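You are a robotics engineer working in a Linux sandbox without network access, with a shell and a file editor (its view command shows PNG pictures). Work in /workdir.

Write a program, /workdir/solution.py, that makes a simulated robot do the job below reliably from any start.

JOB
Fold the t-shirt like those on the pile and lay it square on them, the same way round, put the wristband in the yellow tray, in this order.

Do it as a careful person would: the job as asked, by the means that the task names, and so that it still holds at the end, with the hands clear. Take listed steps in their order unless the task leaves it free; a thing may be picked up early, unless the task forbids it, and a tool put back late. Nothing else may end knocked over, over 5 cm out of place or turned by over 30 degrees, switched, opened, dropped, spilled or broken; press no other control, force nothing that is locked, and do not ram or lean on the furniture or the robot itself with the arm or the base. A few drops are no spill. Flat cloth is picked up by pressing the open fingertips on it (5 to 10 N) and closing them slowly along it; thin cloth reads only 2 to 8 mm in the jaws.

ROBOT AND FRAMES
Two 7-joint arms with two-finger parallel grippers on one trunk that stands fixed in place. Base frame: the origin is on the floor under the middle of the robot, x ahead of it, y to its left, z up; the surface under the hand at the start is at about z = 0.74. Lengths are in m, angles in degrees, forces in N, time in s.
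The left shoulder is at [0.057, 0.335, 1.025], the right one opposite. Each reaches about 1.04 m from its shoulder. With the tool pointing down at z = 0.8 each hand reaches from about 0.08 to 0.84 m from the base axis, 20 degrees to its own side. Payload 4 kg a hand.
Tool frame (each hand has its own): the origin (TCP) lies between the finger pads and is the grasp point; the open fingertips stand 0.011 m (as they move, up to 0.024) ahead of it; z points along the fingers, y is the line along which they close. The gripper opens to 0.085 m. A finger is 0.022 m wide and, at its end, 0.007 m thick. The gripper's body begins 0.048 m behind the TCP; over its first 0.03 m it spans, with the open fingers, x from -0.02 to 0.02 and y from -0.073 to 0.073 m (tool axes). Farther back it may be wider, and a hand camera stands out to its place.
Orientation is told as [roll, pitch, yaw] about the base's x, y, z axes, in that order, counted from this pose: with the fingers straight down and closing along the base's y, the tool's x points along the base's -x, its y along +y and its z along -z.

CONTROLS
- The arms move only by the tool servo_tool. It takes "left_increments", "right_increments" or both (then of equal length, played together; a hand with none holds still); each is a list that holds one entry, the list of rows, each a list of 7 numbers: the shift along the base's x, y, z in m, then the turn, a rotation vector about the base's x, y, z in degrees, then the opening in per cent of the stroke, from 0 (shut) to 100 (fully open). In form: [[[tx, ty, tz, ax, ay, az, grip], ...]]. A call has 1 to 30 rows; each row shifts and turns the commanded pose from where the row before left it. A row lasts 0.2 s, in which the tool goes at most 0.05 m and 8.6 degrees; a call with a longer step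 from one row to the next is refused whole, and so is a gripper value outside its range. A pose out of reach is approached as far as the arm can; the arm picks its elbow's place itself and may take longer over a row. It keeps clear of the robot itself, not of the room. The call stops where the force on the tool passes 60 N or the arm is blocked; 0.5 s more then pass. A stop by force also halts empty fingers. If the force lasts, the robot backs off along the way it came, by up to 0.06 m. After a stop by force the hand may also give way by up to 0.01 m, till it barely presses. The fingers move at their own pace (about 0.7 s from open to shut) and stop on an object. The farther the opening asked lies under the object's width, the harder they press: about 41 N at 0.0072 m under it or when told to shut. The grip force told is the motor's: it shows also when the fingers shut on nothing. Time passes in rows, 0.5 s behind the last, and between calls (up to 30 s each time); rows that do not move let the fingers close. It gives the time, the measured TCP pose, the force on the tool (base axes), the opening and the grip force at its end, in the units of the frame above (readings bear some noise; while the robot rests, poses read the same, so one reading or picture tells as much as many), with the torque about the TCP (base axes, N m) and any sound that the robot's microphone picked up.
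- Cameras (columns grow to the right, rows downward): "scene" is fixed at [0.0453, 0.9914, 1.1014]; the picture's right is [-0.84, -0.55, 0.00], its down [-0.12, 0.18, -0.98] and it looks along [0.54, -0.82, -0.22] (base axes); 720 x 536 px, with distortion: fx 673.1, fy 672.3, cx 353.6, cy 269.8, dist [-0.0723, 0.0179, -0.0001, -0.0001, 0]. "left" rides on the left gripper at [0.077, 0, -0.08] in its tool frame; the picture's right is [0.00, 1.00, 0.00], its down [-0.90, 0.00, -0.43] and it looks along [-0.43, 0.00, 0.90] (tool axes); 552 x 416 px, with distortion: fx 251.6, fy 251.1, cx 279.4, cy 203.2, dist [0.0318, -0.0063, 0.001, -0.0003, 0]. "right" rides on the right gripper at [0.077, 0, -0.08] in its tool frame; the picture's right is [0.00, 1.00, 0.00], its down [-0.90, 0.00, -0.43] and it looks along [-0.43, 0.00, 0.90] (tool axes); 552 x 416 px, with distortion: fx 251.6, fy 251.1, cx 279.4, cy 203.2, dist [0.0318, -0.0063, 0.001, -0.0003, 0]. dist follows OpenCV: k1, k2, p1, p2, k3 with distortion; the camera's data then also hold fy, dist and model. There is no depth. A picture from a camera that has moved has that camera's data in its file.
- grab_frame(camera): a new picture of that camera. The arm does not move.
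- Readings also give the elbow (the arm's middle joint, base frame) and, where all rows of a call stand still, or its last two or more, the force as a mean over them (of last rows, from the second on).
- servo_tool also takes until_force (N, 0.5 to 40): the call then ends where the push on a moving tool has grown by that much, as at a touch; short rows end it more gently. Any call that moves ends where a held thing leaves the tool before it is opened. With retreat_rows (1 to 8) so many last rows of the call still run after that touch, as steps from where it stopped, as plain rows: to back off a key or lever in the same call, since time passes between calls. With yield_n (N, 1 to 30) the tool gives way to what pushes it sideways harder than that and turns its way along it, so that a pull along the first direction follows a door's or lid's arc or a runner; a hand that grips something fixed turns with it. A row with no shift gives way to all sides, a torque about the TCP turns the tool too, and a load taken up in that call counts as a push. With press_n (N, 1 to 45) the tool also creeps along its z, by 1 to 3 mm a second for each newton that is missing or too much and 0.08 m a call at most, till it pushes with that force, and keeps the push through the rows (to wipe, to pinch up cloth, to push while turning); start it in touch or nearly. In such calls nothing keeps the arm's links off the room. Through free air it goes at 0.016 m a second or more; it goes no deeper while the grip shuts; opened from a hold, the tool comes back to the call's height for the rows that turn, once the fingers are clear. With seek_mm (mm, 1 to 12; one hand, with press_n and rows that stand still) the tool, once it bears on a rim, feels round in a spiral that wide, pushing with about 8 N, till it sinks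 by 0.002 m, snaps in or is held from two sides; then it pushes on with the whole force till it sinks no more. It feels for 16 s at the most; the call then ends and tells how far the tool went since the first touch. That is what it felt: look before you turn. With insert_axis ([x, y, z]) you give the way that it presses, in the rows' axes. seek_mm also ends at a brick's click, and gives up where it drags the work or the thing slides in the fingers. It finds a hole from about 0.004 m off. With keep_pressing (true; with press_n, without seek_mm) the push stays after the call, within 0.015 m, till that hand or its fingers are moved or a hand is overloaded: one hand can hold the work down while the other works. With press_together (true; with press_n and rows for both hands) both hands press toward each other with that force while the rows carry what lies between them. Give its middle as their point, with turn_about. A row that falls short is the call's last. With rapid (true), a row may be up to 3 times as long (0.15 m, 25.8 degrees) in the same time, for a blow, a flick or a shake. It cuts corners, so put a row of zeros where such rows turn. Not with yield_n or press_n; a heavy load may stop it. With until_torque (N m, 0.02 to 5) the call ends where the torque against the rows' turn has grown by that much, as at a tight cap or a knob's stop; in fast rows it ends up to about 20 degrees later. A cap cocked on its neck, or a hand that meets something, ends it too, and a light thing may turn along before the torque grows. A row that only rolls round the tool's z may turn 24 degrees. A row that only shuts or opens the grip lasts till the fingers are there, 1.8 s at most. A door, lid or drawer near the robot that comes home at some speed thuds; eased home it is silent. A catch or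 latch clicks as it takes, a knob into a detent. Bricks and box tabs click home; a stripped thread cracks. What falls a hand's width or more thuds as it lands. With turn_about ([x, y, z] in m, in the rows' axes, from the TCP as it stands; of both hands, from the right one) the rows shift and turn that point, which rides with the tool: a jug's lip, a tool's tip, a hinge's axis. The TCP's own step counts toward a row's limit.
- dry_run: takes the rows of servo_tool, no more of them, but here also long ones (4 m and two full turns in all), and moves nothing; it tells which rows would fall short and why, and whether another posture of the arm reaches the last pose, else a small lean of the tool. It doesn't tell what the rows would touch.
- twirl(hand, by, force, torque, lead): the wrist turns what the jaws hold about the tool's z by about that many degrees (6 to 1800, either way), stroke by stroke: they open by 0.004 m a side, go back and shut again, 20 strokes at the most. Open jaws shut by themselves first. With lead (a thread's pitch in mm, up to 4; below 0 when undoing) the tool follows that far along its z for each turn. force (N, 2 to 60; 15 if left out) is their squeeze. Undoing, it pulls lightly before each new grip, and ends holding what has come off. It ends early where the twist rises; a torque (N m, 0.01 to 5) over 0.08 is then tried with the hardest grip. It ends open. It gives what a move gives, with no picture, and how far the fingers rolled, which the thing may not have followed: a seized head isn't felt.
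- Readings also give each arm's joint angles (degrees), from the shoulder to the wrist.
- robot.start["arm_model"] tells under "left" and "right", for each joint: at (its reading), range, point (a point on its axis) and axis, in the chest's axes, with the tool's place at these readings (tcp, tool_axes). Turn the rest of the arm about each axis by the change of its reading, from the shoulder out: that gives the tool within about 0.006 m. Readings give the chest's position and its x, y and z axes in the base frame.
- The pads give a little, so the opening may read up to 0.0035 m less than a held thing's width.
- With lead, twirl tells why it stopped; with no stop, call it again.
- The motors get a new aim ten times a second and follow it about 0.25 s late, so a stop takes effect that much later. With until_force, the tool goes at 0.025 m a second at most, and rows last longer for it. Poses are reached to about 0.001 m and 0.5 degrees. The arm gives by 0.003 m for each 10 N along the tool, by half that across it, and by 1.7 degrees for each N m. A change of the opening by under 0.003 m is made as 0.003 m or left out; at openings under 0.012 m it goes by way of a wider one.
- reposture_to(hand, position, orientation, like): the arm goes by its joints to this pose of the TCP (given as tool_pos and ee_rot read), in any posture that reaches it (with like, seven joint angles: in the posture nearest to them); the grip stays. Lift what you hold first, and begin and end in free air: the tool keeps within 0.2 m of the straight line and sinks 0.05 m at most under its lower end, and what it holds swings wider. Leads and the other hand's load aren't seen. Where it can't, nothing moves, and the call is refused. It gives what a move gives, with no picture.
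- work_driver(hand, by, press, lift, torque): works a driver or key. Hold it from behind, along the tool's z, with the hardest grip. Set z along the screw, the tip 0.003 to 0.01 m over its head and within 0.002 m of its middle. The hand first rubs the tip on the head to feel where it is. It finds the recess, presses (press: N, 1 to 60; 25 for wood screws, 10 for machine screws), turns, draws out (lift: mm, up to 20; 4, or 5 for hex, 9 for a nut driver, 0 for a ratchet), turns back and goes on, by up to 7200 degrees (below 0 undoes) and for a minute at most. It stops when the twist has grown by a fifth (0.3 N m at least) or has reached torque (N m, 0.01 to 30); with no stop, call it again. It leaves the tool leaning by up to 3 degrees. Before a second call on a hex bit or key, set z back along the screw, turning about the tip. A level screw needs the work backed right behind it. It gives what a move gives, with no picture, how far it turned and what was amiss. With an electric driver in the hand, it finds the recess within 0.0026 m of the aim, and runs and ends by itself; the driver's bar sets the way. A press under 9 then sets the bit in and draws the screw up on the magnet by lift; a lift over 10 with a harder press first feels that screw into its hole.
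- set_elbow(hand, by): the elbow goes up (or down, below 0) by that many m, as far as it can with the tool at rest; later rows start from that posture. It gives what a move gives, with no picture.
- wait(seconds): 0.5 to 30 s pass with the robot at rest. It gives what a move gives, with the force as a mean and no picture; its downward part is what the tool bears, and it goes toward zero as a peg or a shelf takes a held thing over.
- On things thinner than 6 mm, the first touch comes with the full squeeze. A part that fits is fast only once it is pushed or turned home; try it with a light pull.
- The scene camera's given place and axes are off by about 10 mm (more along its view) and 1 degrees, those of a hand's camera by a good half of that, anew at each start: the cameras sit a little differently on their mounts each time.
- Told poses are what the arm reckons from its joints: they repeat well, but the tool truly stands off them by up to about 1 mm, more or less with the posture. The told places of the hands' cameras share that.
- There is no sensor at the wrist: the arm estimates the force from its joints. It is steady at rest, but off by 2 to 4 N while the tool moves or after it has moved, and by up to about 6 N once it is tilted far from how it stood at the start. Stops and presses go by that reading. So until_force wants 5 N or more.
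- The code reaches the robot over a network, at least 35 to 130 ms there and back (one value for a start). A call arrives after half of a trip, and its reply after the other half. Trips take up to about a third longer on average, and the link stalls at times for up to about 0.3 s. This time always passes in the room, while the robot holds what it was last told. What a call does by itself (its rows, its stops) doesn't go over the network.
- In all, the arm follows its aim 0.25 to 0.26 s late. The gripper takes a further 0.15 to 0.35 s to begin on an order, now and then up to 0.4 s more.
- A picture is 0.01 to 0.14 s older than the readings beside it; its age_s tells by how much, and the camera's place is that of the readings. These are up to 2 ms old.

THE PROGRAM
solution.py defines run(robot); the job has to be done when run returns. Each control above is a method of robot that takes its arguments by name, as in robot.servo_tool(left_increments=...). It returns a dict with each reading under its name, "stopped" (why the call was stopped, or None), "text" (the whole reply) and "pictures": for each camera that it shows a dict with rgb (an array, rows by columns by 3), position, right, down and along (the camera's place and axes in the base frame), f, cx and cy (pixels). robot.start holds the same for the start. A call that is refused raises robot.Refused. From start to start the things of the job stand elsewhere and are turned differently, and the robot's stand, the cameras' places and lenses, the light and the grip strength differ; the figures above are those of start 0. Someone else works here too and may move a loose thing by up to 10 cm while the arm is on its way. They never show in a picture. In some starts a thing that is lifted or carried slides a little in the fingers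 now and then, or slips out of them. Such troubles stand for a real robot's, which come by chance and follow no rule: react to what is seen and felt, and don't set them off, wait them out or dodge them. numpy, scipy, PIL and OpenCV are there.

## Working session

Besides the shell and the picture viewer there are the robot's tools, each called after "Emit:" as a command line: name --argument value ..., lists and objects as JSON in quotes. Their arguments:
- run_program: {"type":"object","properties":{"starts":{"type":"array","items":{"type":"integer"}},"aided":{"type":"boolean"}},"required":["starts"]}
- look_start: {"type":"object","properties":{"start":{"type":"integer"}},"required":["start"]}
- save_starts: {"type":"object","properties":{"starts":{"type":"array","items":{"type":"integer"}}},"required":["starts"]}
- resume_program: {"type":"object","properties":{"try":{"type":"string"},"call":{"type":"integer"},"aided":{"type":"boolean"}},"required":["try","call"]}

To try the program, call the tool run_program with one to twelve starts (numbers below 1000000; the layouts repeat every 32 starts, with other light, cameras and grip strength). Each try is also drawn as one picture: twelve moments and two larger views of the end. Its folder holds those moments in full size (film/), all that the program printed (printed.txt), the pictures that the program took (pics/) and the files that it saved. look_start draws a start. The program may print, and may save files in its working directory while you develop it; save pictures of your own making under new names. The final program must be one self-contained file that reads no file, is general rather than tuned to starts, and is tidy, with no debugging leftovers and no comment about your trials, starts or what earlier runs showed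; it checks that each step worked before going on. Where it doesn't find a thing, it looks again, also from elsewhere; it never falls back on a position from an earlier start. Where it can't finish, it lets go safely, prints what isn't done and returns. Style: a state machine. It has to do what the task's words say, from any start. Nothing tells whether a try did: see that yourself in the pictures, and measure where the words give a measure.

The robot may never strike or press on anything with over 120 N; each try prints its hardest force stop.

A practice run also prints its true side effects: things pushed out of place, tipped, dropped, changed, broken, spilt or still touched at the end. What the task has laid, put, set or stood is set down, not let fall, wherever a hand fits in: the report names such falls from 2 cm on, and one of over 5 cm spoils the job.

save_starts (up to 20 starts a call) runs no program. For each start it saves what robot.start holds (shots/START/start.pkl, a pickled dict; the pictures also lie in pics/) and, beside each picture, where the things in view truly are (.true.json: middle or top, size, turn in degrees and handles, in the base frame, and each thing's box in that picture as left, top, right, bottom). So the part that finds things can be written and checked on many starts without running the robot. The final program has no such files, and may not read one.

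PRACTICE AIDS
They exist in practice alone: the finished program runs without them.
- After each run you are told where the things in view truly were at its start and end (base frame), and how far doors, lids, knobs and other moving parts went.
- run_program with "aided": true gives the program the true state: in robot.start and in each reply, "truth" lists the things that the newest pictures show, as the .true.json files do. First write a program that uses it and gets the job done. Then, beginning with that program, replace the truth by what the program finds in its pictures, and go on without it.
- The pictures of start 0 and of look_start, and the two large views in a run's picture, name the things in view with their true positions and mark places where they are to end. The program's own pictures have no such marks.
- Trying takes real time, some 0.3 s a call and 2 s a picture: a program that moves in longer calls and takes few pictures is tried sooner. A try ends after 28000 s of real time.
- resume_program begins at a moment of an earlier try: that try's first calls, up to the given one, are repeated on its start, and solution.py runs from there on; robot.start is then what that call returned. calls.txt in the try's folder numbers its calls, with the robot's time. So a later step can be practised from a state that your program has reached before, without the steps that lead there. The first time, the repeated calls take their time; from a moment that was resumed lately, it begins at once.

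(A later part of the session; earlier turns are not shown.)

```bash
cd /workdir; cat src/a_head.py src/b_sight.py
```

```text
"""Fold the t-shirt like those on the pile, lay it on them, then put the wristband in the yellow tray.

The shirt lies face down with its collar away from the robot. It is folded in three two-handed moves:
  1. its right side is carried right over, which turns it face up with one side folded under;
  2. it is lifted along the other fold line, so that the free side hangs, and laid down on that side;
  3. the strip is lifted across its middle and laid on the pile, collar end first.
Each move is aimed from a fresh top view made by the hand cameras, and checked in the next one.
The states, and where each one leads after a setback, are listed in State and PLAN.
"""
import collections
import contextlib
import enum
import math

import cv2
import numpy as np
from scipy import ndimage
from scipy.optimize import least_squares
from scipy.spatial import cKDTree
from scipy.spatial.transform import Rotation

UP = np.array([0.0, 0.0, 1.0])
TABLE = 0.74            # height of the table top
CLOTH = 0.742           # height of flat cloth
BAND = 0.026            # radius of the wristband
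RIM = 0.024             # height of the tray

HANDS = ("left", "right")
SHOULDER = {"left": np.array([0.057, 0.335, 1.025]), "right": np.array([0.057, -0.335, 1.025])}
TIP = 0.0245            # from the TCP to the ends of the shut fingers
WRIST = TIP + 0.309     # from the ends of the shut fingers to the wrist centre
SPAN = (0.285, 0.721)   # how near to its shoulder and how far from it a wrist can be
REACH = 1.02            # how far from its shoulder a hand is sent
STROKE = 0.085          # the widest opening of a gripper


class Setback(Exception):
    """A step did not work out."""


class OutOfReach(Setback):
    """A move fell short although nothing was in its way."""


def unit(vector):
    vector = np.asarray(vector, float)
    return vector / np.linalg.norm(vector)


class Frame:
    """A frame on the table: u runs along its heading, v to the left of that."""

    def __init__(self, origin, yaw):
        self.origin = np.array(origin[:2], float)
        self.yaw = yaw
        self.heading = math.degrees(yaw)
        self.along = np.array([math.cos(yaw), math.sin(yaw), 0.0])
        self.across = np.cross(UP, self.along)

    def at(self, u, v, z=TABLE):
        return np.append(self.origin, z) + u * self.along + v * self.across

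    def local(self, points):
        return (np.asarray(points)[..., :2] - self.origin) @ np.column_stack([self.along, self.across])[:2]

    def moved(self, u, v, turn=0.0):
        return Frame(self.at(u, v), self.yaw + turn)


# ---------------------------------------------------------------------------------------------- sight

FINGERS = np.array([(240, 225), (322, 225), (345, 275), (385, 275), (552, 392), (552, 416), (0, 416), (0, 377),
                    (160, 275), (215, 275)], np.int32)      # where the shut gripper hides the picture
BLUE_LEVEL = 0.125
BARE_LEVEL = 0.7
CELL = 0.002


class View:
    """One picture of a hand camera, as maps of how blue, yellow, red and light it is."""

    def __init__(self, hand, picture, shut=True):
        self.hand = hand
        self.picture = picture
        rgb = cv2.GaussianBlur(picture["rgb"].astype(np.float32), (0, 0), 0.7)
        self.free = cv2.fillPoly(np.ones(rgb.shape[:2], np.uint8), [FINGERS] if shut else [], 0).astype(bool)
        pixels = rgb[self.free] + 2
        pale = pixels[np.ptp(np.log(pixels), axis=1) < 0.3]
        white = np.full(3, 200.0, np.float32)
        if len(pale) > 2000:
            white = np.median(pale[pale.sum(1) >= np.percentile(pale.sum(1), 60)], axis=0)
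        red, green, blue = np.moveaxis(rgb / white, 2, 0)
        self.maps = {"blue": (blue - red) / (blue + red + 0.03),
                     "yellow": (np.minimum(red, green) - blue) / (green + blue + 0.1),
                     "red": (red - np.maximum(green, blue) - np.maximum(green - blue, 0) / 2) / (red + green + 0.1),
                     "light": (red + green + blue) / 3}
        self.matrix = np.array([[picture["f"], 0, picture["cx"]], [0, picture["fy"], picture["cy"]], [0, 0, 1]])

    def pose(self, mount):
        """The camera's place and axes, set right by its mount's shift and turn."""
        axes = np.column_stack([self.picture[name] for name in ("right", "down", "along")])
        return self.picture["position"] + axes @ mount[:3], axes @ Rotation.from_rotvec(mount[3:]).as_matrix()

    def project(self, points, mount):
        place, axes = self.pose(mount)
        seen = (points - place) @ axes
        depth = np.maximum(seen[..., 2], 1e-3)
        x, y = seen[..., 0] / depth, seen[..., 1] / depth
        k1, k2, p1, p2, k3 = self.picture["dist"]
        r2 = x * x + y * y
        gain = 1 + r2 * (k1 + r2 * (k2 + r2 * k3))
        column = self.matrix[0, 0] * (x * gain + 2 * p1 * x * y + p2 * (r2 + 2 * x * x)) + self.matrix[0, 2]
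        row = self.matrix[1, 1] * (y * gain + p1 * (r2 + 2 * y * y) + 2 * p2 * x * y) + self.matrix[1, 2]
        return np.where(r2 < 2.2, column, -9).astype(np.float32), np.where(r2 < 2.2, row, -9).astype(np.float32)

    def rays(self, pixels):
        flat = cv2.undistortPoints(pixels.reshape(-1, 1, 2).astype(float), self.matrix, np.array(self.picture["dist"]))
        return np.column_stack([flat.reshape(-1, 2), np.ones(len(pixels))])

    def ground(self, rays, mount, height):
        place, axes = self.pose(mount)
        along = rays @ axes.T
        return place[:2] + along[:, :2] * ((height - place[2]) / np.minimum(along[:, 2], -0.05))[:, None]

    def cloth_edges(self):
        """Rays through edges between cloth and bare table, and through points a step farther along them."""
        blue = self.maps["blue"]
        outlines, _ = cv2.findContours((blue > BLUE_LEVEL).astype(np.uint8), cv2.RETR_LIST, cv2.CHAIN_APPROX_NONE)
        pixels = np.vstack([np.zeros((0, 2), int)] + [line[::3, 0] for line in outlines if len(line) > 100])
        inner = cv2.erode(self.free.astype(np.uint8), np.ones((13, 13)), borderValue=0).astype(bool)
        pixels = pixels[inner[pixels[:, 1], pixels[:, 0]]].astype(float)

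        def sample(image, at):
            return ndimage.map_coordinates(image, at.T[::-1], order=1)

        slope = np.column_stack([sample(ndimage.gaussian_filter(blue, 2, order=order), pixels)
                                 for order in ((0, 1), (1, 0))])
        outward = -slope / (np.linalg.norm(slope, axis=1, keepdims=True) + 1e-9)
        for _ in range(4):
            pixels = pixels + outward * np.clip((sample(blue, pixels) - BLUE_LEVEL) / 0.12, -0.7, 0.7)[:, None]
        bare = sample(self.maps["light"], pixels + 4 * outward) > BARE_LEVEL
        along = outward[bare] @ np.array([[0, 1], [-1, 0]])
        return self.rays(pixels[bare]), self.rays(pixels[bare] + along)


class TopView:
    """Several views laid together on a level plane; rows run along x and columns along y."""

    def __init__(self, views, mounts, height=CLOTH):
        xs, ys = np.arange(0.1, 1.1, CELL), np.arange(-0.95, 0.95, CELL)
        self.xy = np.stack(np.meshgrid(xs, ys, indexing="ij"), -1)
        points = np.dstack([self.xy, np.full(self.xy.shape[:2], height)])
        total = np.full(self.xy.shape[:2], 1e-9)
        self.maps = {name: np.zeros_like(total) for name in views[0].maps}
        for view in views:
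            columns, rows = view.project(points, mounts[view.hand])
            place, _ = view.pose(mounts[view.hand])
            margin = cv2.distanceTransform(np.pad(view.free, 1).astype(np.uint8), cv2.DIST_L2, 3)[1:-1, 1:-1]
            weight = cv2.remap(np.clip((margin - 2) / 12, 0, 1), columns, rows, cv2.INTER_LINEAR)
            weight = weight * ((place[2] - height) / np.linalg.norm(points - place, axis=2)) ** 16
            total += weight
            for name, image in view.maps.items():
                self.maps[name] += weight * cv2.remap(image, columns, rows, cv2.INTER_LINEAR)
        self.seen = total > 1e-6
        self.maps = {name: image / total for name, image in self.maps.items()}

    def patches(self, mask, least_area):
        """The connected parts of a mask, with their holes filled, largest first."""
        mask = ndimage.binary_opening(ndimage.binary_fill_holes(mask), iterations=1)
        labels, count = ndimage.label(mask)
        areas = np.bincount(labels.ravel(), minlength=count + 1)[1:] * CELL ** 2
        return [labels == index + 1 for index in np.argsort(-areas) if areas[index] >= least_area]

    def cloths(self, where=True):
        blue = ndimage.binary_opening((self.maps["blue"] > BLUE_LEVEL) & where, iterations=1)
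        return self.patches(blue, 0.04)

    def whole(self, mask):
        """Whether all round a patch was in view."""
        rim = ndimage.binary_dilation(mask, iterations=3) & ~mask
        return self.seen[rim].mean() > 0.99


def calibrate(views, shirt_points):
    """How each camera sits on its mount: the shift and turn that lay the flat shirt's edges in all views together."""
    spread = np.tile([0.006] * 3 + [math.radians(0.6)] * 3, 2)
    shirt = cKDTree(shirt_points[::7])

    def mounts(guess):
        return dict(zip(HANDS, (guess * spread).reshape(2, 6)))

    def laid(guess, which):
        return [view.ground(rays[which], mounts(guess)[view.hand], CLOTH) for view, rays in zip(views, edges)]

    edges = []
    for view in views:
        rays = view.cloth_edges()
        near = shirt.query(view.ground(rays[0], np.zeros(6), CLOTH))[0] < 0.025
        edges.append([part[near] for part in rays])
    guess = np.zeros(12)
    for reach in (0.035, 0.02, 0.01, 0.006):
        points = laid(guess, 0)
        ways = np.vstack(laid(guess, 1)) - np.vstack(points)
        ways /= np.linalg.norm(ways, axis=1, keepdims=True)
        owner = np.concatenate([np.full(len(part), index) for index, part in enumerate(points)])
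        points = np.vstack(points)
        pairs = []
        for index in np.unique(owner):
            own, others = np.flatnonzero(owner == index), np.flatnonzero(owner != index)
            pairs.append(np.column_stack([others, own[cKDTree(points[own]).query(points[others])[1]]]))
        first, second = np.vstack(pairs).T
        gap = points[first] - points[second]
        match = ((np.linalg.norm(gap, axis=1) < reach) & ((ways[first] * ways[second]).sum(1) > 0.95)
                 & (np.abs((gap * ways[second]).sum(1)) < 0.006))
        first, second = first[match], second[match]
        if len(first) < 200:
            raise Setback("too little of the shirt's outline is in view")
        across = ways[second] @ np.array([[0, 1], [-1, 0]])

        def misfit(trial):
            places = np.vstack(laid(trial, 0))
            return np.concatenate([((places[first] - places[second]) * across).sum(1), trial * 0.003])

        guess = least_squares(misfit, guess, loss="soft_l1", f_scale=reach / 5).x
    return mounts(guess)
```

Emit:
run_program --starts '[710,742,734,725,707,704,711,719,723,730,731,733]'

```text
start 710: the program ran to its end; ended at 236 s after 144 calls; force stops 0; side effects: none; picture: runs/031_start710/film.png
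truly, at the start (base frame, m): blue antistatic t-shirt middle [0.65, -0.03, 0.742], its own corners (two of the hem, then the upper outer ends) [[0.283, -0.279, 0.742], [0.283, 0.219, 0.741], [0.833, 0.332, 0.742], [0.832, -0.392, 0.741]], the middle of its top edge [0.963, -0.03, 0.742], 100% lying open; wristband middle [0.684, 0.442, 0.75], turned 74.0 degrees; yellow tray top [0.745, -0.51, 0.744], turned -90.0 degrees
truly, at the end (base frame, m): blue antistatic t-shirt middle [0.468, -0.573, 0.791], its own corners (two of the hem, then the upper outer ends) [[0.606, -0.496, 0.791], [0.629, -0.677, 0.781], [0.556, -0.595, 0.784], [0.573, -0.566, 0.796]], the middle of its top edge [0.643, -0.575, 0.781], 29% lying open; wristband middle [0.747, -0.51, 0.754], turned 11.0 degrees
The job is done.

start 742: the program ran to its end; ended at 245 s after 144 calls; force stops 0; side effects: none; picture: runs/031_start742/film.png
truly, at the start (base frame, m): blue antistatic t-shirt middle [0.65, -0.03, 0.742], its own corners (two of the hem, then the upper outer ends) [[0.283, -0.279, 0.742], [0.283, 0.219, 0.741], [0.833, 0.332, 0.742], [0.832, -0.392, 0.741]], the middle of its top edge [0.963, -0.03, 0.742], 100% lying open; wristband middle [0.684, 0.442, 0.75], turned 74.0 degrees; yellow tray top [0.745, -0.51, 0.744], turned -90.0 degrees; folded blue t-shirt middle [0.477, -0.568, 0.769], turned -87.0 degrees
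truly, at the end (base frame, m): blue antistatic t-shirt middle [0.468, -0.565, 0.792], its own corners (two of the hem, then the upper outer ends) [[0.621, -0.461, 0.786], [0.628, -0.666, 0.785], [0.554, -0.594, 0.784], [0.562, -0.542, 0.802]], the middle of its top edge [0.636, -0.559, 0.781], 28% lying open; wristband middle [0.745, -0.511, 0.754], turned 11.0 degrees; yellow tray top [0.745, -0.51, 0.744], turned -90.0 degrees
The job is done.

start 734: the program ran to its end; ended at 369 s after 228 calls; force stops 0; side effects: none; picture: runs/031_start734/film.png
truly, at the start (base frame, m): blue antistatic t-shirt middle [0.6, -0.03, 0.742], its own corners (two of the hem, then the upper outer ends) [[0.233, -0.279, 0.742], [0.233, 0.219, 0.741], [0.783, 0.332, 0.742], [0.782, -0.392, 0.741]], the middle of its top edge [0.913, -0.03, 0.742], 100% lying open; wristband middle [0.627, 0.408, 0.75], turned 15.0 degrees; yellow tray top [0.695, -0.51, 0.744], turned -90.0 degrees; folded blue t-shirt middle [0.423, -0.58, 0.769], turned -89.0 degrees; folded blue t-shirt middle [0.441, -0.586, 0.749], turned -91.0 degrees; yellow tray middle [0.695, -0.51, 0.752], turned -90.0 degrees
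truly, at the end (base frame, m): blue antistatic t-shirt middle [0.414, -0.583, 0.794], its own corners (two of the hem, then the upper outer ends) [[0.535, -0.556, 0.792], [0.572, -0.653, 0.781], [0.496, -0.602, 0.786], [0.507, -0.56, 0.789]], the middle of its top edge [0.594, -0.599, 0.781], 27% lying open; wristband middle [0.698, -0.513, 0.754], turned -52.0 degrees; yellow tray top [0.695, -0.51, 0.744], turned -90.0 degrees
Setback in TURN_OVER: a move was stopped: stopped in row 4 (right hand): the held thing left the tool; the commanded pose is now the measured one
Setback in TURN_OVER: the cloth stays on the table
The job is done.

start 725: the program ran to its end; ended at 242 s after 145 calls; force stops 0; side effects: none; picture: runs/031_start725/film.png
truly, at the start (base frame, m): blue antistatic t-shirt middle [0.6, -0.03, 0.742], its own corners (two of the hem, then the upper outer ends) [[0.233, -0.279, 0.742], [0.233, 0.219, 0.741], [0.783, 0.332, 0.742], [0.782, -0.392, 0.741]], the middle of its top edge [0.913, -0.03, 0.742], 100% lying open; wristband middle [0.619, 0.416, 0.75], turned 150.0 degrees; yellow tray top [0.695, -0.51, 0.744], turned -90.0 degrees; folded blue t-shirt middle [0.427, -0.566, 0.769], turned -89.0 degrees
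truly, at the end (base frame, m): blue antistatic t-shirt middle [0.418, -0.57, 0.792], its own corners (two of the hem, then the upper outer ends) [[0.559, -0.507, 0.788], [0.585, -0.654, 0.781], [0.501, -0.595, 0.787], [0.526, -0.552, 0.796]], the middle of its top edge [0.593, -0.584, 0.781], 29% lying open; wristband middle [0.699, -0.507, 0.754], turned 89.0 degrees; yellow tray top [0.696, -0.51, 0.744], turned -90.0 degrees
The job is done.

start 707: the program ran to its end; ended at 249 s after 144 calls; force stops 0; side effects: none; picture: runs/031_start707/film.png
truly, at the start (base frame, m): blue antistatic t-shirt middle [0.65, 0.02, 0.742], its own corners (two of the hem, then the upper outer ends) [[0.283, -0.229, 0.742], [0.283, 0.269, 0.741], [0.833, 0.382, 0.742], [0.832, -0.342, 0.741]], the middle of its top edge [0.963, 0.02, 0.742], 100% lying open; wristband middle [0.627, 0.593, 0.75], turned 104.0 degrees; yellow tray top [0.745, -0.46, 0.744], turned -90.0 degrees; folded blue t-shirt middle [0.477, -0.516, 0.769], turned -89.0 degrees
truly, at the end (base frame, m): blue antistatic t-shirt middle [0.47, -0.518, 0.791], its own corners (two of the hem, then the upper outer ends) [[0.608, -0.482, 0.791], [0.637, -0.598, 0.782], [0.554, -0.551, 0.784], [0.574, -0.514, 0.805]], the middle of its top edge [0.641, -0.522, 0.781], 28% lying open; wristband middle [0.747, -0.46, 0.754], turned 24.0 degrees; yellow tray top [0.745, -0.46, 0.744], turned -90.0 degrees; folded blue t-shirt middle [0.477, -0.516, 0.769], turned -89.0 degrees
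The job is done.

start 704: the program ran to its end; ended at 248 s after 144 calls; force stops 0; side effects: none; picture: runs/031_start704/film.png
truly, at the start (base frame, m): blue antistatic t-shirt middle [0.6, 0.02, 0.742], its own corners (two of the hem, then the upper outer ends) [[0.233, -0.229, 0.742], [0.233, 0.269, 0.741], [0.783, 0.382, 0.742], [0.782, -0.342, 0.741]], the middle of its top edge [0.913, 0.02, 0.742], 100% lying open; wristband middle [0.669, 0.464, 0.75], turned -173.0 degrees; yellow tray top [0.695, -0.46, 0.744], turned -90.0 degrees; folded blue t-shirt middle [0.427, -0.516, 0.769], turned -89.0 degrees
truly, at the end (base frame, m): blue antistatic t-shirt middle [0.423, -0.518, 0.792], its own corners (two of the hem, then the upper outer ends) [[0.567, -0.428, 0.793], [0.582, -0.631, 0.79], [0.502, -0.556, 0.784], [0.527, -0.508, 0.784]], the middle of its top edge [0.599, -0.531, 0.781], 30% lying open; wristband middle [0.696, -0.461, 0.754], turned 123.0 degrees; yellow tray top [0.695, -0.46, 0.744], turned -90.0 degrees
The job is done.

start 711: the program ran to its end; ended at 253 s after 145 calls; force stops 0; side effects: none; picture: runs/031_start711/film.png
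truly, at the start (base frame, m): blue antistatic t-shirt middle [0.55, 0.02, 0.742], its own corners (two of the hem, then the upper outer ends) [[0.183, -0.229, 0.742], [0.183, 0.269, 0.741], [0.733, 0.382, 0.742], [0.732, -0.342, 0.741]], the middle of its top edge [0.863, 0.02, 0.742], 100% lying open; wristband middle [0.648, 0.568, 0.75], turned 65.0 degrees; yellow tray top [0.645, -0.46, 0.744], turned -90.0 degrees; yellow tray middle [0.645, -0.46, 0.752], turned -90.0 degrees
truly, at the end (base frame, m): blue antistatic t-shirt middle [0.365, -0.521, 0.793], its own corners (two of the hem, then the upper outer ends) [[0.503, -0.473, 0.792], [0.528, -0.607, 0.781], [0.45, -0.561, 0.784], [0.461, -0.513, 0.799]], the middle of its top edge [0.531, -0.523, 0.781], 28% lying open; wristband middle [0.648, -0.461, 0.754], turned -13.0 degrees; yellow tray top [0.645, -0.46, 0.744], turned -90.0 degrees
The job is done.

start 719: the program ran to its end; ended at 244 s after 144 calls; force stops 0; side effects: none; picture: runs/031_start719/film.png
truly, at the start (base frame, m): blue antistatic t-shirt middle [0.608, 0.154, 0.742], its own corners (two of the hem, then the upper outer ends) [[0.232, -0.081, 0.742], [0.25, 0.416, 0.742], [0.804, 0.51, 0.741], [0.777, -0.214, 0.741]], the middle of its top edge [0.921, 0.143, 0.742], 100% lying open; wristband middle [0.648, 0.542, 0.75], turned -146.0 degrees; yellow tray top [0.695, -0.36, 0.744], turned -90.0 degrees; folded blue t-shirt middle [0.427, -0.416, 0.769], turned -89.0 degrees; yellow tray middle [0.695, -0.36, 0.752], turned -90.0 degrees; folded blue t-shirt middle [0.445, -0.423, 0.749], turned -91.0 degrees
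truly, at the end (base frame, m): blue antistatic t-shirt middle [0.412, -0.42, 0.792], its own corners (two of the hem, then the upper outer ends) [[0.546, -0.366, 0.789], [0.551, -0.5, 0.781], [0.497, -0.446, 0.784], [0.521, -0.404, 0.802]], the middle of its top edge [0.592, -0.425, 0.781], 29% lying open; wristband middle [0.696, -0.359, 0.754], turned 140.0 degrees; yellow tray top [0.695, -0.36, 0.744], turned -90.0 degrees; folded blue t-shirt middle [0.427, -0.416, 0.769], turned -89.0 degrees; folded blue t-shirt middle [0.445, -0.422, 0.749], turned -91.0 degrees; yellow tray middle [0.695, -0.36, 0.752], turned -90.0 degrees
The job is done.

start 723: the program ran to its end; ended at 260 s after 163 calls; force stops 0; side effects: none; picture: runs/031_start723/film.png
truly, at the start (base frame, m): blue antistatic t-shirt middle [0.55, 0.07, 0.742], its own corners (two of the hem, then the upper outer ends) [[0.183, -0.179, 0.742], [0.183, 0.319, 0.741], [0.733, 0.432, 0.742], [0.732, -0.292, 0.741]], the middle of its top edge [0.863, 0.07, 0.742], 100% lying open; wristband middle [0.491, 0.467, 0.75], turned 144.0 degrees; yellow tray top [0.645, -0.41, 0.744], turned -90.0 degrees; yellow tray middle [0.645, -0.41, 0.752], turned -90.0 degrees; folded blue t-shirt middle [0.377, -0.466, 0.769], turned -89.0 degrees; folded blue t-shirt middle [0.395, -0.473, 0.749], turned -91.0 degrees
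truly, at the end (base frame, m): blue antistatic t-shirt middle [0.368, -0.465, 0.791], its own corners (two of the hem, then the upper outer ends) [[0.515, -0.39, 0.791], [0.516, -0.552, 0.782], [0.445, -0.489, 0.784], [0.463, -0.447, 0.789]], the middle of its top edge [0.546, -0.473, 0.786], 30% lying open; wristband middle [0.647, -0.408, 0.754], turned 44.0 degrees; yellow tray top [0.645, -0.41, 0.744], turned -90.0 degrees; folded blue t-shirt middle [0.377, -0.466, 0.769], turned -89.0 degrees; yellow tray middle [0.645, -0.41, 0.752], turned -90.0 degrees
Setback in TAKE_BAND: a finger has landed on something
The job is done.

start 730: the program ran to its end; ended at 259 s after 162 calls; force stops 0; side effects: none; picture: runs/031_start730/film.png
truly, at the start (base frame, m): blue antistatic t-shirt middle [0.597, 0.136, 0.742], its own corners (two of the hem, then the upper outer ends) [[0.236, -0.121, 0.742], [0.224, 0.376, 0.74], [0.771, 0.503, 0.741], [0.788, -0.221, 0.741]], the middle of its top edge [0.91, 0.144, 0.742], 100% lying open; wristband middle [0.683, 0.621, 0.75], turned 142.0 degrees; yellow tray top [0.695, -0.41, 0.744], turned -90.0 degrees; yellow tray middle [0.695, -0.41, 0.752], turned -90.0 degrees; folded blue t-shirt middle [0.423, -0.452, 0.769], turned -89.0 degrees
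truly, at the end (base frame, m): blue antistatic t-shirt middle [0.416, -0.458, 0.792], its own corners (two of the hem, then the upper outer ends) [[0.548, -0.4, 0.789], [0.574, -0.554, 0.783], [0.512, -0.517, 0.787], [0.505, -0.446, 0.797]], the middle of its top edge [0.596, -0.455, 0.781], 29% lying open; wristband middle [0.698, -0.41, 0.754], turned 66.0 degrees; yellow tray top [0.695, -0.41, 0.744], turned -90.0 degrees; folded blue t-shirt middle [0.423, -0.452, 0.769], turned -89.0 degrees; folded blue t-shirt middle [0.441, -0.458, 0.749], turned -92.0 degrees
Setback in TAKE_BAND: a finger has landed on something
The job is done.

start 731: the program ran to its end; ended at 235 s after 145 calls; force stops 0; side effects: none; picture: runs/031_start731/film.png
truly, at the start (base frame, m): blue antistatic t-shirt middle [0.55, 0.07, 0.742], its own corners (two of the hem, then the upper outer ends) [[0.183, -0.179, 0.742], [0.183, 0.319, 0.741], [0.733, 0.432, 0.742], [0.732, -0.292, 0.741]], the middle of its top edge [0.863, 0.07, 0.742], 100% lying open; wristband middle [0.666, 0.534, 0.75], turned -115.0 degrees; yellow tray top [0.645, -0.41, 0.744], turned -90.0 degrees; folded blue t-shirt middle [0.369, -0.451, 0.769], turned -89.0 degrees; folded blue t-shirt middle [0.387, -0.457, 0.749], turned -91.0 degrees
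truly, at the end (base frame, m): blue antistatic t-shirt middle [0.356, -0.45, 0.792], its own corners (two of the hem, then the upper outer ends) [[0.505, -0.37, 0.783], [0.524, -0.533, 0.784], [0.452, -0.501, 0.785], [0.437, -0.432, 0.792]], the middle of its top edge [0.53, -0.438, 0.781], 29% lying open; wristband middle [0.647, -0.41, 0.754], turned 176.0 degrees; yellow tray top [0.645, -0.41, 0.744], turned -90.0 degrees; folded blue t-shirt middle [0.369, -0.451, 0.769], turned -89.0 degrees; yellow tray middle [0.645, -0.41, 0.752], turned -90.0 degrees; folded blue t-shirt middle [0.387, -0.457, 0.749], turned -91.0 degrees
The job is done.

start 733: the program ran to its end; ended at 239 s after 144 calls; force stops 0; side effects: none; picture: runs/031_start733/film.png
truly, at the start (base frame, m): blue antistatic t-shirt middle [0.588, 0.189, 0.742], its own corners (two of the hem, then the upper outer ends) [[0.221, -0.054, 0.732], [0.225, 0.443, 0.74], [0.776, 0.548, 0.742], [0.763, -0.175, 0.741]], the middle of its top edge [0.901, 0.184, 0.742], 100% lying open; wristband middle [0.629, 0.682, 0.75], turned 34.0 degrees; yellow tray top [0.695, -0.36, 0.744], turned -90.0 degrees; yellow tray middle [0.695, -0.36, 0.752], turned -90.0 degrees; folded blue t-shirt middle [0.427, -0.416, 0.769], turned -89.0 degrees; folded blue t-shirt middle [0.445, -0.423, 0.749], turned -91.0 degrees
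truly, at the end (base frame, m): blue antistatic t-shirt middle [0.412, -0.419, 0.794], its own corners (two of the hem, then the upper outer ends) [[0.526, -0.377, 0.807], [0.578, -0.501, 0.781], [0.488, -0.456, 0.784], [0.517, -0.416, 0.809]], the middle of its top edge [0.584, -0.426, 0.781], 27% lying open; wristband middle [0.697, -0.363, 0.754], turned -61.0 degrees; yellow tray top [0.695, -0.36, 0.744], turned -90.0 degrees; folded blue t-shirt middle [0.427, -0.416, 0.769], turned -89.0 degrees; folded blue t-shirt middle [0.445, -0.423, 0.749], turned -91.0 degrees; yellow tray middle [0.695, -0.36, 0.752], turned -90.0 degrees
The job is done.
```

```bash
cd /workdir; cat src/c_measure.py src/d_arms.py
```

```text
# ---------------------------------------------------------------------------------------------- measuring

def outline_of(top, mask):
    return top.xy[ndimage.binary_dilation(mask) & ~mask]


def edge_line(points, start, end, side):
    """The line v = offset + slope * u along the left (side 1) or right (side -1) edge of an outline."""
    places = []
    for u in np.arange(start, end, 0.01):
        cut = points[np.abs(points[:, 0] - u) < 0.004, 1]
        if len(cut):
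            places.append((u, side * np.max(side * cut)))
    if len(places) < 8:
        raise Setback("an edge of the cloth is missing in the picture")
    u, v = np.array(places).T
    return least_squares(lambda line: line[0] + line[1] * u - v, [np.median(v), 0], loss="cauchy", f_scale=0.003).x


def centred(frame, outline, start, end):
    """The frame turned and shifted onto the middle line between an outline's two sides, and their distance."""
    for _ in range(2):
        left, right = (edge_line(frame.local(outline), start, end, side) for side in (1, -1))
        offset, slope = (left + right) / 2
        frame = frame.moved(0, offset, math.atan(slope))
    return frame, (left - right) @ [1, (start + end) / 2]


def near_end(points, half_width):
    """Where an outline ends toward the robot, over its middle part."""
    cuts = [points[np.abs(points[:, 1] - v) < 0.005, 0] for v in np.linspace(-half_width, half_width, 15)]
    return float(np.median([cut.min() for cut in cuts if len(cut)]))


def emblem_in(top, mask):
    """The middle of the yellow print on a shirt's front, or None."""
    prints = top.patches(mask & (top.maps["yellow"] > 0.15), 0.0012)
    return top.xy[prints[0]].mean(0) if prints else None


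def band_in(top):
    """The red wristband, or None."""
    red = top.maps["red"] > 0.11
    for patch in top.patches(ndimage.binary_dilation(red, iterations=8), 0.003):
        band = Footprint(top.xy[patch & red])
        if 0.036 < band.size[1] < 0.1:
            return band
    return None


def tray_in(top, in_part=False):
    """The yellow tray, or None."""
    for patch in top.patches(top.maps["yellow"] > 0.15, 0.004):
        tray = Footprint(top.xy[patch])
        if tray.size[1] < 0.21 and (in_part or (tray.size > [0.095, 0.135]).all() and top.whole(patch)):
            return tray
    return None


class Footprint:
    """The least rectangle round a thing; its frame starts in the middle and heads along the short side."""

    def __init__(self, points):
        middle, sides, angle = cv2.minAreaRect(points.astype(np.float32))
        heading = angle if sides[0] < sides[1] else angle + 90
        self.frame = Frame(middle, math.radians((heading + 90) % 180 - 90))
        self.middle = self.frame.origin
        self.size = np.sort(sides)

    def nearest_side(self, point):
        """How far inside the nearest side a point lies, and the way out across that side."""
        local = self.frame.local(point)
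        inside = self.size / 2 - np.abs(local)
        side = inside.argmin()
        return inside[side], math.copysign(1, local[side]) * (self.frame.along, self.frame.across)[side]


class FlatShirt:
    """The shirt as it lies spread out; its frame starts in the middle of the hem."""

    def __init__(self, top, mask, length):
        if not top.whole(mask):
            raise Setback("a part of the shirt is out of view")
        if emblem_in(top, mask) is not None:
            raise Setback("the shirt does not lie face down")
        outline = outline_of(top, mask)
        start = Frame((outline[:, 0].max() - length, np.median(outline[:, 1])), 0.0)
        frame, self.width = centred(start, outline, 0.1, 0.36)
        self.frame = frame.moved(frame.local(outline)[:, 0].max() - length, 0)
        self.length = length
        self.mask = mask
        points = self.frame.local(outline)
        upper = points[points[:, 0] > length / 2]
        self.cuff = -upper[:, 1].min()
        if abs(upper[:, 1].max() - self.cuff) > 0.05 or self.cuff < 0.6 * self.width:
            raise Setback("the shirt is not spread out")
        self.sleeve_edge = edge_line(upper[:, ::-1] * [-1, 1], self.width / 2 - 0.02, self.cuff - 0.02, 1)


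class TurnedShirt:
    """The shirt face up with the side toward the pile folded under, and perhaps the other side too."""

    def __init__(self, top, mask, flat):
        if not top.whole(mask):
            raise Setback("a part of the shirt is out of view")
        self.mask = mask
        self.outline = outline_of(top, mask)
        frame = Frame(emblem_in(top, mask), 0.0)
        for _ in range(2):
            left, right = (edge_line(frame.local(self.outline), -0.4, -0.14, side) for side in (1, -1))
            self.narrow = (left - right) @ [1, -0.27] < 0.68 * flat.width
            middle = (left + right) / 2 if self.narrow else left - [flat.width / 2, 0]
            frame = frame.moved(0, 0, math.atan2(-(middle @ [1, -0.36]), 0.36))
        points = frame.local(self.outline)
        self.frame = frame.moved(points[np.abs(points[:, 1]) < 0.11, 0].max() - flat.length, 0)
        points = self.frame.local(self.outline)
        self.hem = near_end(points, 0.1)
        self.left = edge_line(points, 0.08, 0.62 if self.narrow else 0.38, 1)
        self.right = edge_line(points, 0.08, 0.62, -1)


class Pile:
    """The folded shirts, from two views; their frame starts in the middle of the fold and heads for the collar."""

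    def __init__(self, views, mounts, near):
        self.top = self.height(views, mounts, near)
        top = TopView(views[:1], mounts, self.top - 0.004)
        mask = self.find(top, near)
        if not top.whole(mask):
            raise Setback("a part of the pile is out of view")
        self.outline = outline_of(top, mask)
        start = Frame((np.percentile(self.outline[:, 0], 2), np.median(self.outline[:, 1])), 0.0)
        frame, self.width = centred(start, self.outline, 0.04, 0.28)
        self.frame = frame.moved(near_end(frame.local(self.outline), 0.35 * self.width), 0)
        self.length = self.frame.local(self.outline)[:, 0].max()
        self.middle = self.frame.at(self.length / 2, 0)[:2]

    @staticmethod
    def find(top, near):
        for mask in top.cloths():
            if np.linalg.norm(top.xy[mask].mean(0) - near) < 0.15:
                return mask
        raise Setback("the pile is not in view")

    def height(self, views, mounts, near):
        """The height at which the two lines of sight to the top shirt's emblem meet."""
        level = TABLE + 0.05
        spots, slopes = [], []
        for view in views:
            top = TopView([view], mounts, level)
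            emblem = emblem_in(top, self.find(top, near))
            if emblem is None:
                raise Setback("no shirt's front shows on top of the pile")
            camera, _ = view.pose(mounts[view.hand])
            spots.append(emblem)
            slopes.append((camera[:2] - emblem) / (camera[2] - level))
        spread = slopes[0] - slopes[1]
        return level + (spots[1] - spots[0]) @ spread / (spread @ spread)

    def covers(self, points, margin):
        return np.all(np.abs(self.frame.local(points) - [self.length / 2, 0])
                      < np.array([self.length, self.width]) / 2 + margin, axis=-1)

    def bounds(self, outline):
        """How far an outline reaches to the front, right, back and left in this pile's frame."""
        points = self.frame.local(outline)
        return np.concatenate([points.min(0), points.max(0)])


# ---------------------------------------------------------------------------------------------- arms

REST = {"left": np.array([0.5, 0.25, 1.1]), "right": np.array([0.5, -0.25, 1.1])}
ELBOW_UP = (-3, 20, -20, 69, 7, 92, -16)        # joint angles at rest
ELBOW_OUT = (-28, 37, -80, 68, 37, 102, -41)    # the right arm at rest, leaving room for the left one under it


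def aim(azimuth, tilt=0.0):
    """Tool axes with the camera on the side of the azimuth and the fingers leaning that way (degrees)."""
    return Rotation.from_euler("ZY", [azimuth, -tilt], degrees=True).as_matrix() @ np.diag([1.0, -1.0, -1.0])


def turned(axes, about, degrees):
    return Rotation.from_rotvec(unit(about) * degrees, degrees=True).as_matrix() @ axes


def shortfall(opening):
    """By how much the fingertips stand back, at this opening, from where they are when shut."""
    return 0.0571 - math.sqrt(0.0571 ** 2 - (opening / 2 - 0.0046) ** 2)


def within_reach(hand, tip, axes):
    """The axes leant by the least that leaves the wrist neither too near to the shoulder nor too far from it."""
    distance = np.linalg.norm(tip - SHOULDER[hand])
    outward = (tip - SHOULDER[hand]) / distance
    angle = math.acos(np.clip(outward @ axes[:, 2], -1, 1))
    least, most = (math.acos(np.clip((distance ** 2 + WRIST ** 2 - span ** 2) / (2 * distance * WRIST), -1, 1))
                   for span in SPAN)
    change = np.clip(angle, least, most) - angle
    return turned(axes, np.cross(outward, axes[:, 2]), math.degrees(change)) if change else axes


def upright(hand, tip, azimuth, wanted=0):
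    """Tool axes at this azimuth, with the tilt nearest to the wanted one that the arm reaches and has room for."""
    inward = 1 if hand == "right" else -1
    for tilt in sorted(range(-40, 66), key=lambda value: abs(value - wanted)):
        wrist = tip - WRIST * aim(azimuth, tilt)[:, 2]
        crowds_other_arm = inward * wrist[1] > 0.15 and wrist[0] < 0.45
        if 0.29 <= np.linalg.norm(wrist - SHOULDER[hand]) <= 0.705 and not crowds_other_arm:
            return aim(azimuth, tilt)
    return aim(azimuth, 55)


def azimuth_of(hand, point):
    """The direction from the hand's shoulder to a point."""
    return math.degrees(math.atan2(point[1] - SHOULDER[hand][1], point[0] - SHOULDER[hand][0]))


def lean_for(hand, tip):
    """How far the fingers have to lean away from the shoulder to reach a point."""
    return math.degrees(math.asin(upright(hand, tip, azimuth_of(hand, tip))[2, 0]))


class Goal:
    """Where a hand's fingertips go, how it is turned and how far it opens; what is left out stays as it is."""

    def __init__(self, tip=None, axes=None, opening=None):
        self.tip = None if tip is None else np.array(tip, float)
        self.axes = axes
        self.opening = opening

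    def after(self, before):
        return Goal(*(old if new is None else new for new, old in zip(vars(self).values(), vars(before).values())))


class Arms:
    """Moves the fingertips along straight lines between goals."""

    def __init__(self, robot):
        self.robot = robot
        self.reading = dict(robot.start)
        self.now = {hand: self.measured(hand) for hand in HANDS}

    def measured(self, hand):
        axes = Rotation.from_euler("xyz", self.reading[hand + "_ee_rot"], degrees=True).as_matrix()
        axes = axes @ np.diag([-1.0, 1.0, -1.0])
        return Goal(self.reading[hand + "_tool_pos"] + TIP * axes[:, 2], axes, self.opening(hand))

    def opening(self, hand):
        return self.reading[hand + "_opening"]

    def load(self, hand):
        return np.linalg.norm(self.reading[hand + "_force"])

    def tip(self, hand):
        return self.now[hand].tip.copy()

    def axes(self, hand):
        return self.now[hand].axes

    def holds(self, hand):
        return self.opening(hand) > self.now[hand].opening + 0.001 and self.reading[hand + "_finger_force"] > 1.5

    def take_stock(self, hands):
        """Goes on from where the hands truly are."""
        for hand in hands:
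            here = self.measured(hand)
            self.now[hand] = Goal(here.tip, here.axes, self.now[hand].opening)

    @staticmethod
    def row(before, after):
        shift = (after.tip - TIP * after.axes[:, 2]) - (before.tip - TIP * before.axes[:, 2])
        turn = Rotation.from_matrix(after.axes @ before.axes.T).as_rotvec(degrees=True)
        return [float(value) for value in (*shift, *turn, np.clip(100 * after.opening / STROKE, 0, 100))]

    def steps(self, start, goals, stride):
        """The poses of both hands, row by row, from a start to the next goals."""
        ends = {hand: goals[hand].after(start[hand]) for hand in HANDS if hand in goals}
        longest = max(np.linalg.norm(end.tip - start[hand].tip) for hand, end in ends.items())
        for count in range(max(goals.get("rows", 1), math.ceil(longest / stride - 1e-6)), 120):
            poses = [start]
            for part in np.arange(1, count + 1) / count:
                pose = dict(start)
                for hand, end in ends.items():
                    begin = start[hand]
                    tip = begin.tip + part * (end.tip - begin.tip)
                    turn = Rotation.from_matrix(end.axes @ begin.axes.T).as_rotvec()
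                    axes = within_reach(hand, tip, Rotation.from_rotvec(part * turn).as_matrix() @ begin.axes)
                    pose[hand] = Goal(tip, axes, begin.opening + part * (end.opening - begin.opening))
                poses.append(pose)
            rows = np.array([self.row(a[hand], b[hand]) for a, b in zip(poses, poses[1:]) for hand in ends])
            if np.linalg.norm(rows[:, :3], axis=1).max() < 0.0495 and np.linalg.norm(rows[:, 3:6], axis=1).max() < 8.5:
                return poses[1:]
        raise Setback("a move cannot be planned")

    def move(self, *waypoints, stride=0.045, per_call=30, slack=0.012, **options):
        """Goes through waypoints, each a dict of a goal for each hand that moves and perhaps a least row count."""
        hands = [hand for hand in HANDS if any(hand in goals for goals in waypoints)]
        if not hands:
            return
        poses = [self.now]
        for goals in waypoints:
            poses += self.steps(poses[-1], goals, stride)
        calls = math.ceil((len(poses) - 1) / per_call)
        for batch in np.array_split(np.arange(1, len(poses)), calls):
            rows = {hand + "_increments": [[self.row(poses[i - 1][hand], poses[i][hand]) for i in batch]]
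                    for hand in hands}
            reply = self.robot.servo_tool(**rows, **options)
            self.reading.update(reply)
            self.now = dict(poses[batch[-1]])
            astray = max(np.linalg.norm(self.measured(hand).tip - self.tip(hand)) for hand in hands)
            if reply["stopped"] or astray > min(slack, 0.012):
                self.take_stock(hands)
            if reply["stopped"]:
                lagging = "blocked" in reply["stopped"] and max(self.load(hand) for hand in hands) < 12
                raise (OutOfReach if lagging else Setback)("a move was stopped: " + reply["stopped"])
            if astray > slack:
                raise OutOfReach("a move fell short")

    def feel(self, hand, tip, force):
        """Goes slowly toward a point, but only until the hand touches something."""
        with contextlib.suppress(Setback):
            self.move({hand: Goal(tip)}, stride=0.005, slack=0.004, until_force=force)

    def rise(self, height):
        """Lifts the hands that are lower; if they cannot go straight up, they also head for their resting places."""
        def way_up(part):
            return {hand: Goal(np.append((self.tip(hand) + part * (REST[hand] - self.tip(hand)))[:2], height))
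                    for hand in HANDS if self.tip(hand)[2] < height - 0.02}

        try:
            self.move(way_up(0))
        except OutOfReach:
            self.move(way_up(0.3))

    def regroup(self, **postures):
        """Takes the hands to their resting places and the arms into known postures, which leave room for a move."""
        goals = {hand: Goal(REST[hand], aim(0), 0.0) for hand in postures}
        self.rise(0.9)
        joints = {hand: self.reading[hand + "_joint angles"] for hand in postures}
        if all(angles[5] > 0 and abs(angles[6]) < 110 for angles in joints.values()):
            with contextlib.suppress(OutOfReach):
                self.move(goals)
        for hand, posture in postures.items():
            if np.abs(np.subtract(self.reading[hand + "_joint angles"], posture)).max() > 15:
                self.reading.update(self.robot.reposture_to(hand=hand, position=(REST[hand] + TIP * UP).tolist(),
                                                            orientation=[0, 0, 180], like=list(posture)))
                self.take_stock([hand])
        self.move(goals)

    def release(self):
        """Sets down gently whatever the hands hold, lets go of it and rises."""
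        self.reading.update(self.robot.wait(seconds=0.5))
        self.take_stock(HANDS)
        holders = [hand for hand in HANDS if self.holds(hand)]
        if holders:
            with contextlib.suppress(Setback):
                self.move({hand: Goal(np.minimum(self.tip(hand), [np.inf, np.inf, 0.85])) for hand in holders},
                          per_call=13)
            for hand in holders:
                self.feel(hand, np.append(self.tip(hand)[:2], TABLE + 0.004), 6)
        shut = [hand for hand in HANDS if hand in holders or self.opening(hand) < 0.01 and self.tip(hand)[2] < 0.85]
        if shut:
            self.move({"rows": 3, **{hand: Goal(opening=self.opening(hand) + 0.025) for hand in shut}})
        self.rise(0.9)


class Pinch:
    """Open fingertips pressed on cloth on either side of a point; the hand slides so far while they shut."""

    def __init__(self, point, axes, gap, depth, slide=(0.0, 0.0, 0.0)):
        self.point = point + UP * (0.008 * abs(axes[2, 0]) - depth)
        self.axes = axes
        self.gap = gap
        self.slide = np.array(slide)

    def above(self, height, shut=False):
        return Goal(self.point + height * UP, self.axes, 0.0 if shut else self.gap)

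    def stage(self, asked, reached):
        """Asks the fingers to shut by a part of the gap, and keeps their pressure at the part they have reached."""
        tip = self.point + asked * self.slide + shortfall(self.gap * (1 - reached)) * self.axes[:, 2]
        return Goal(tip, opening=self.gap * (1 - asked))
```

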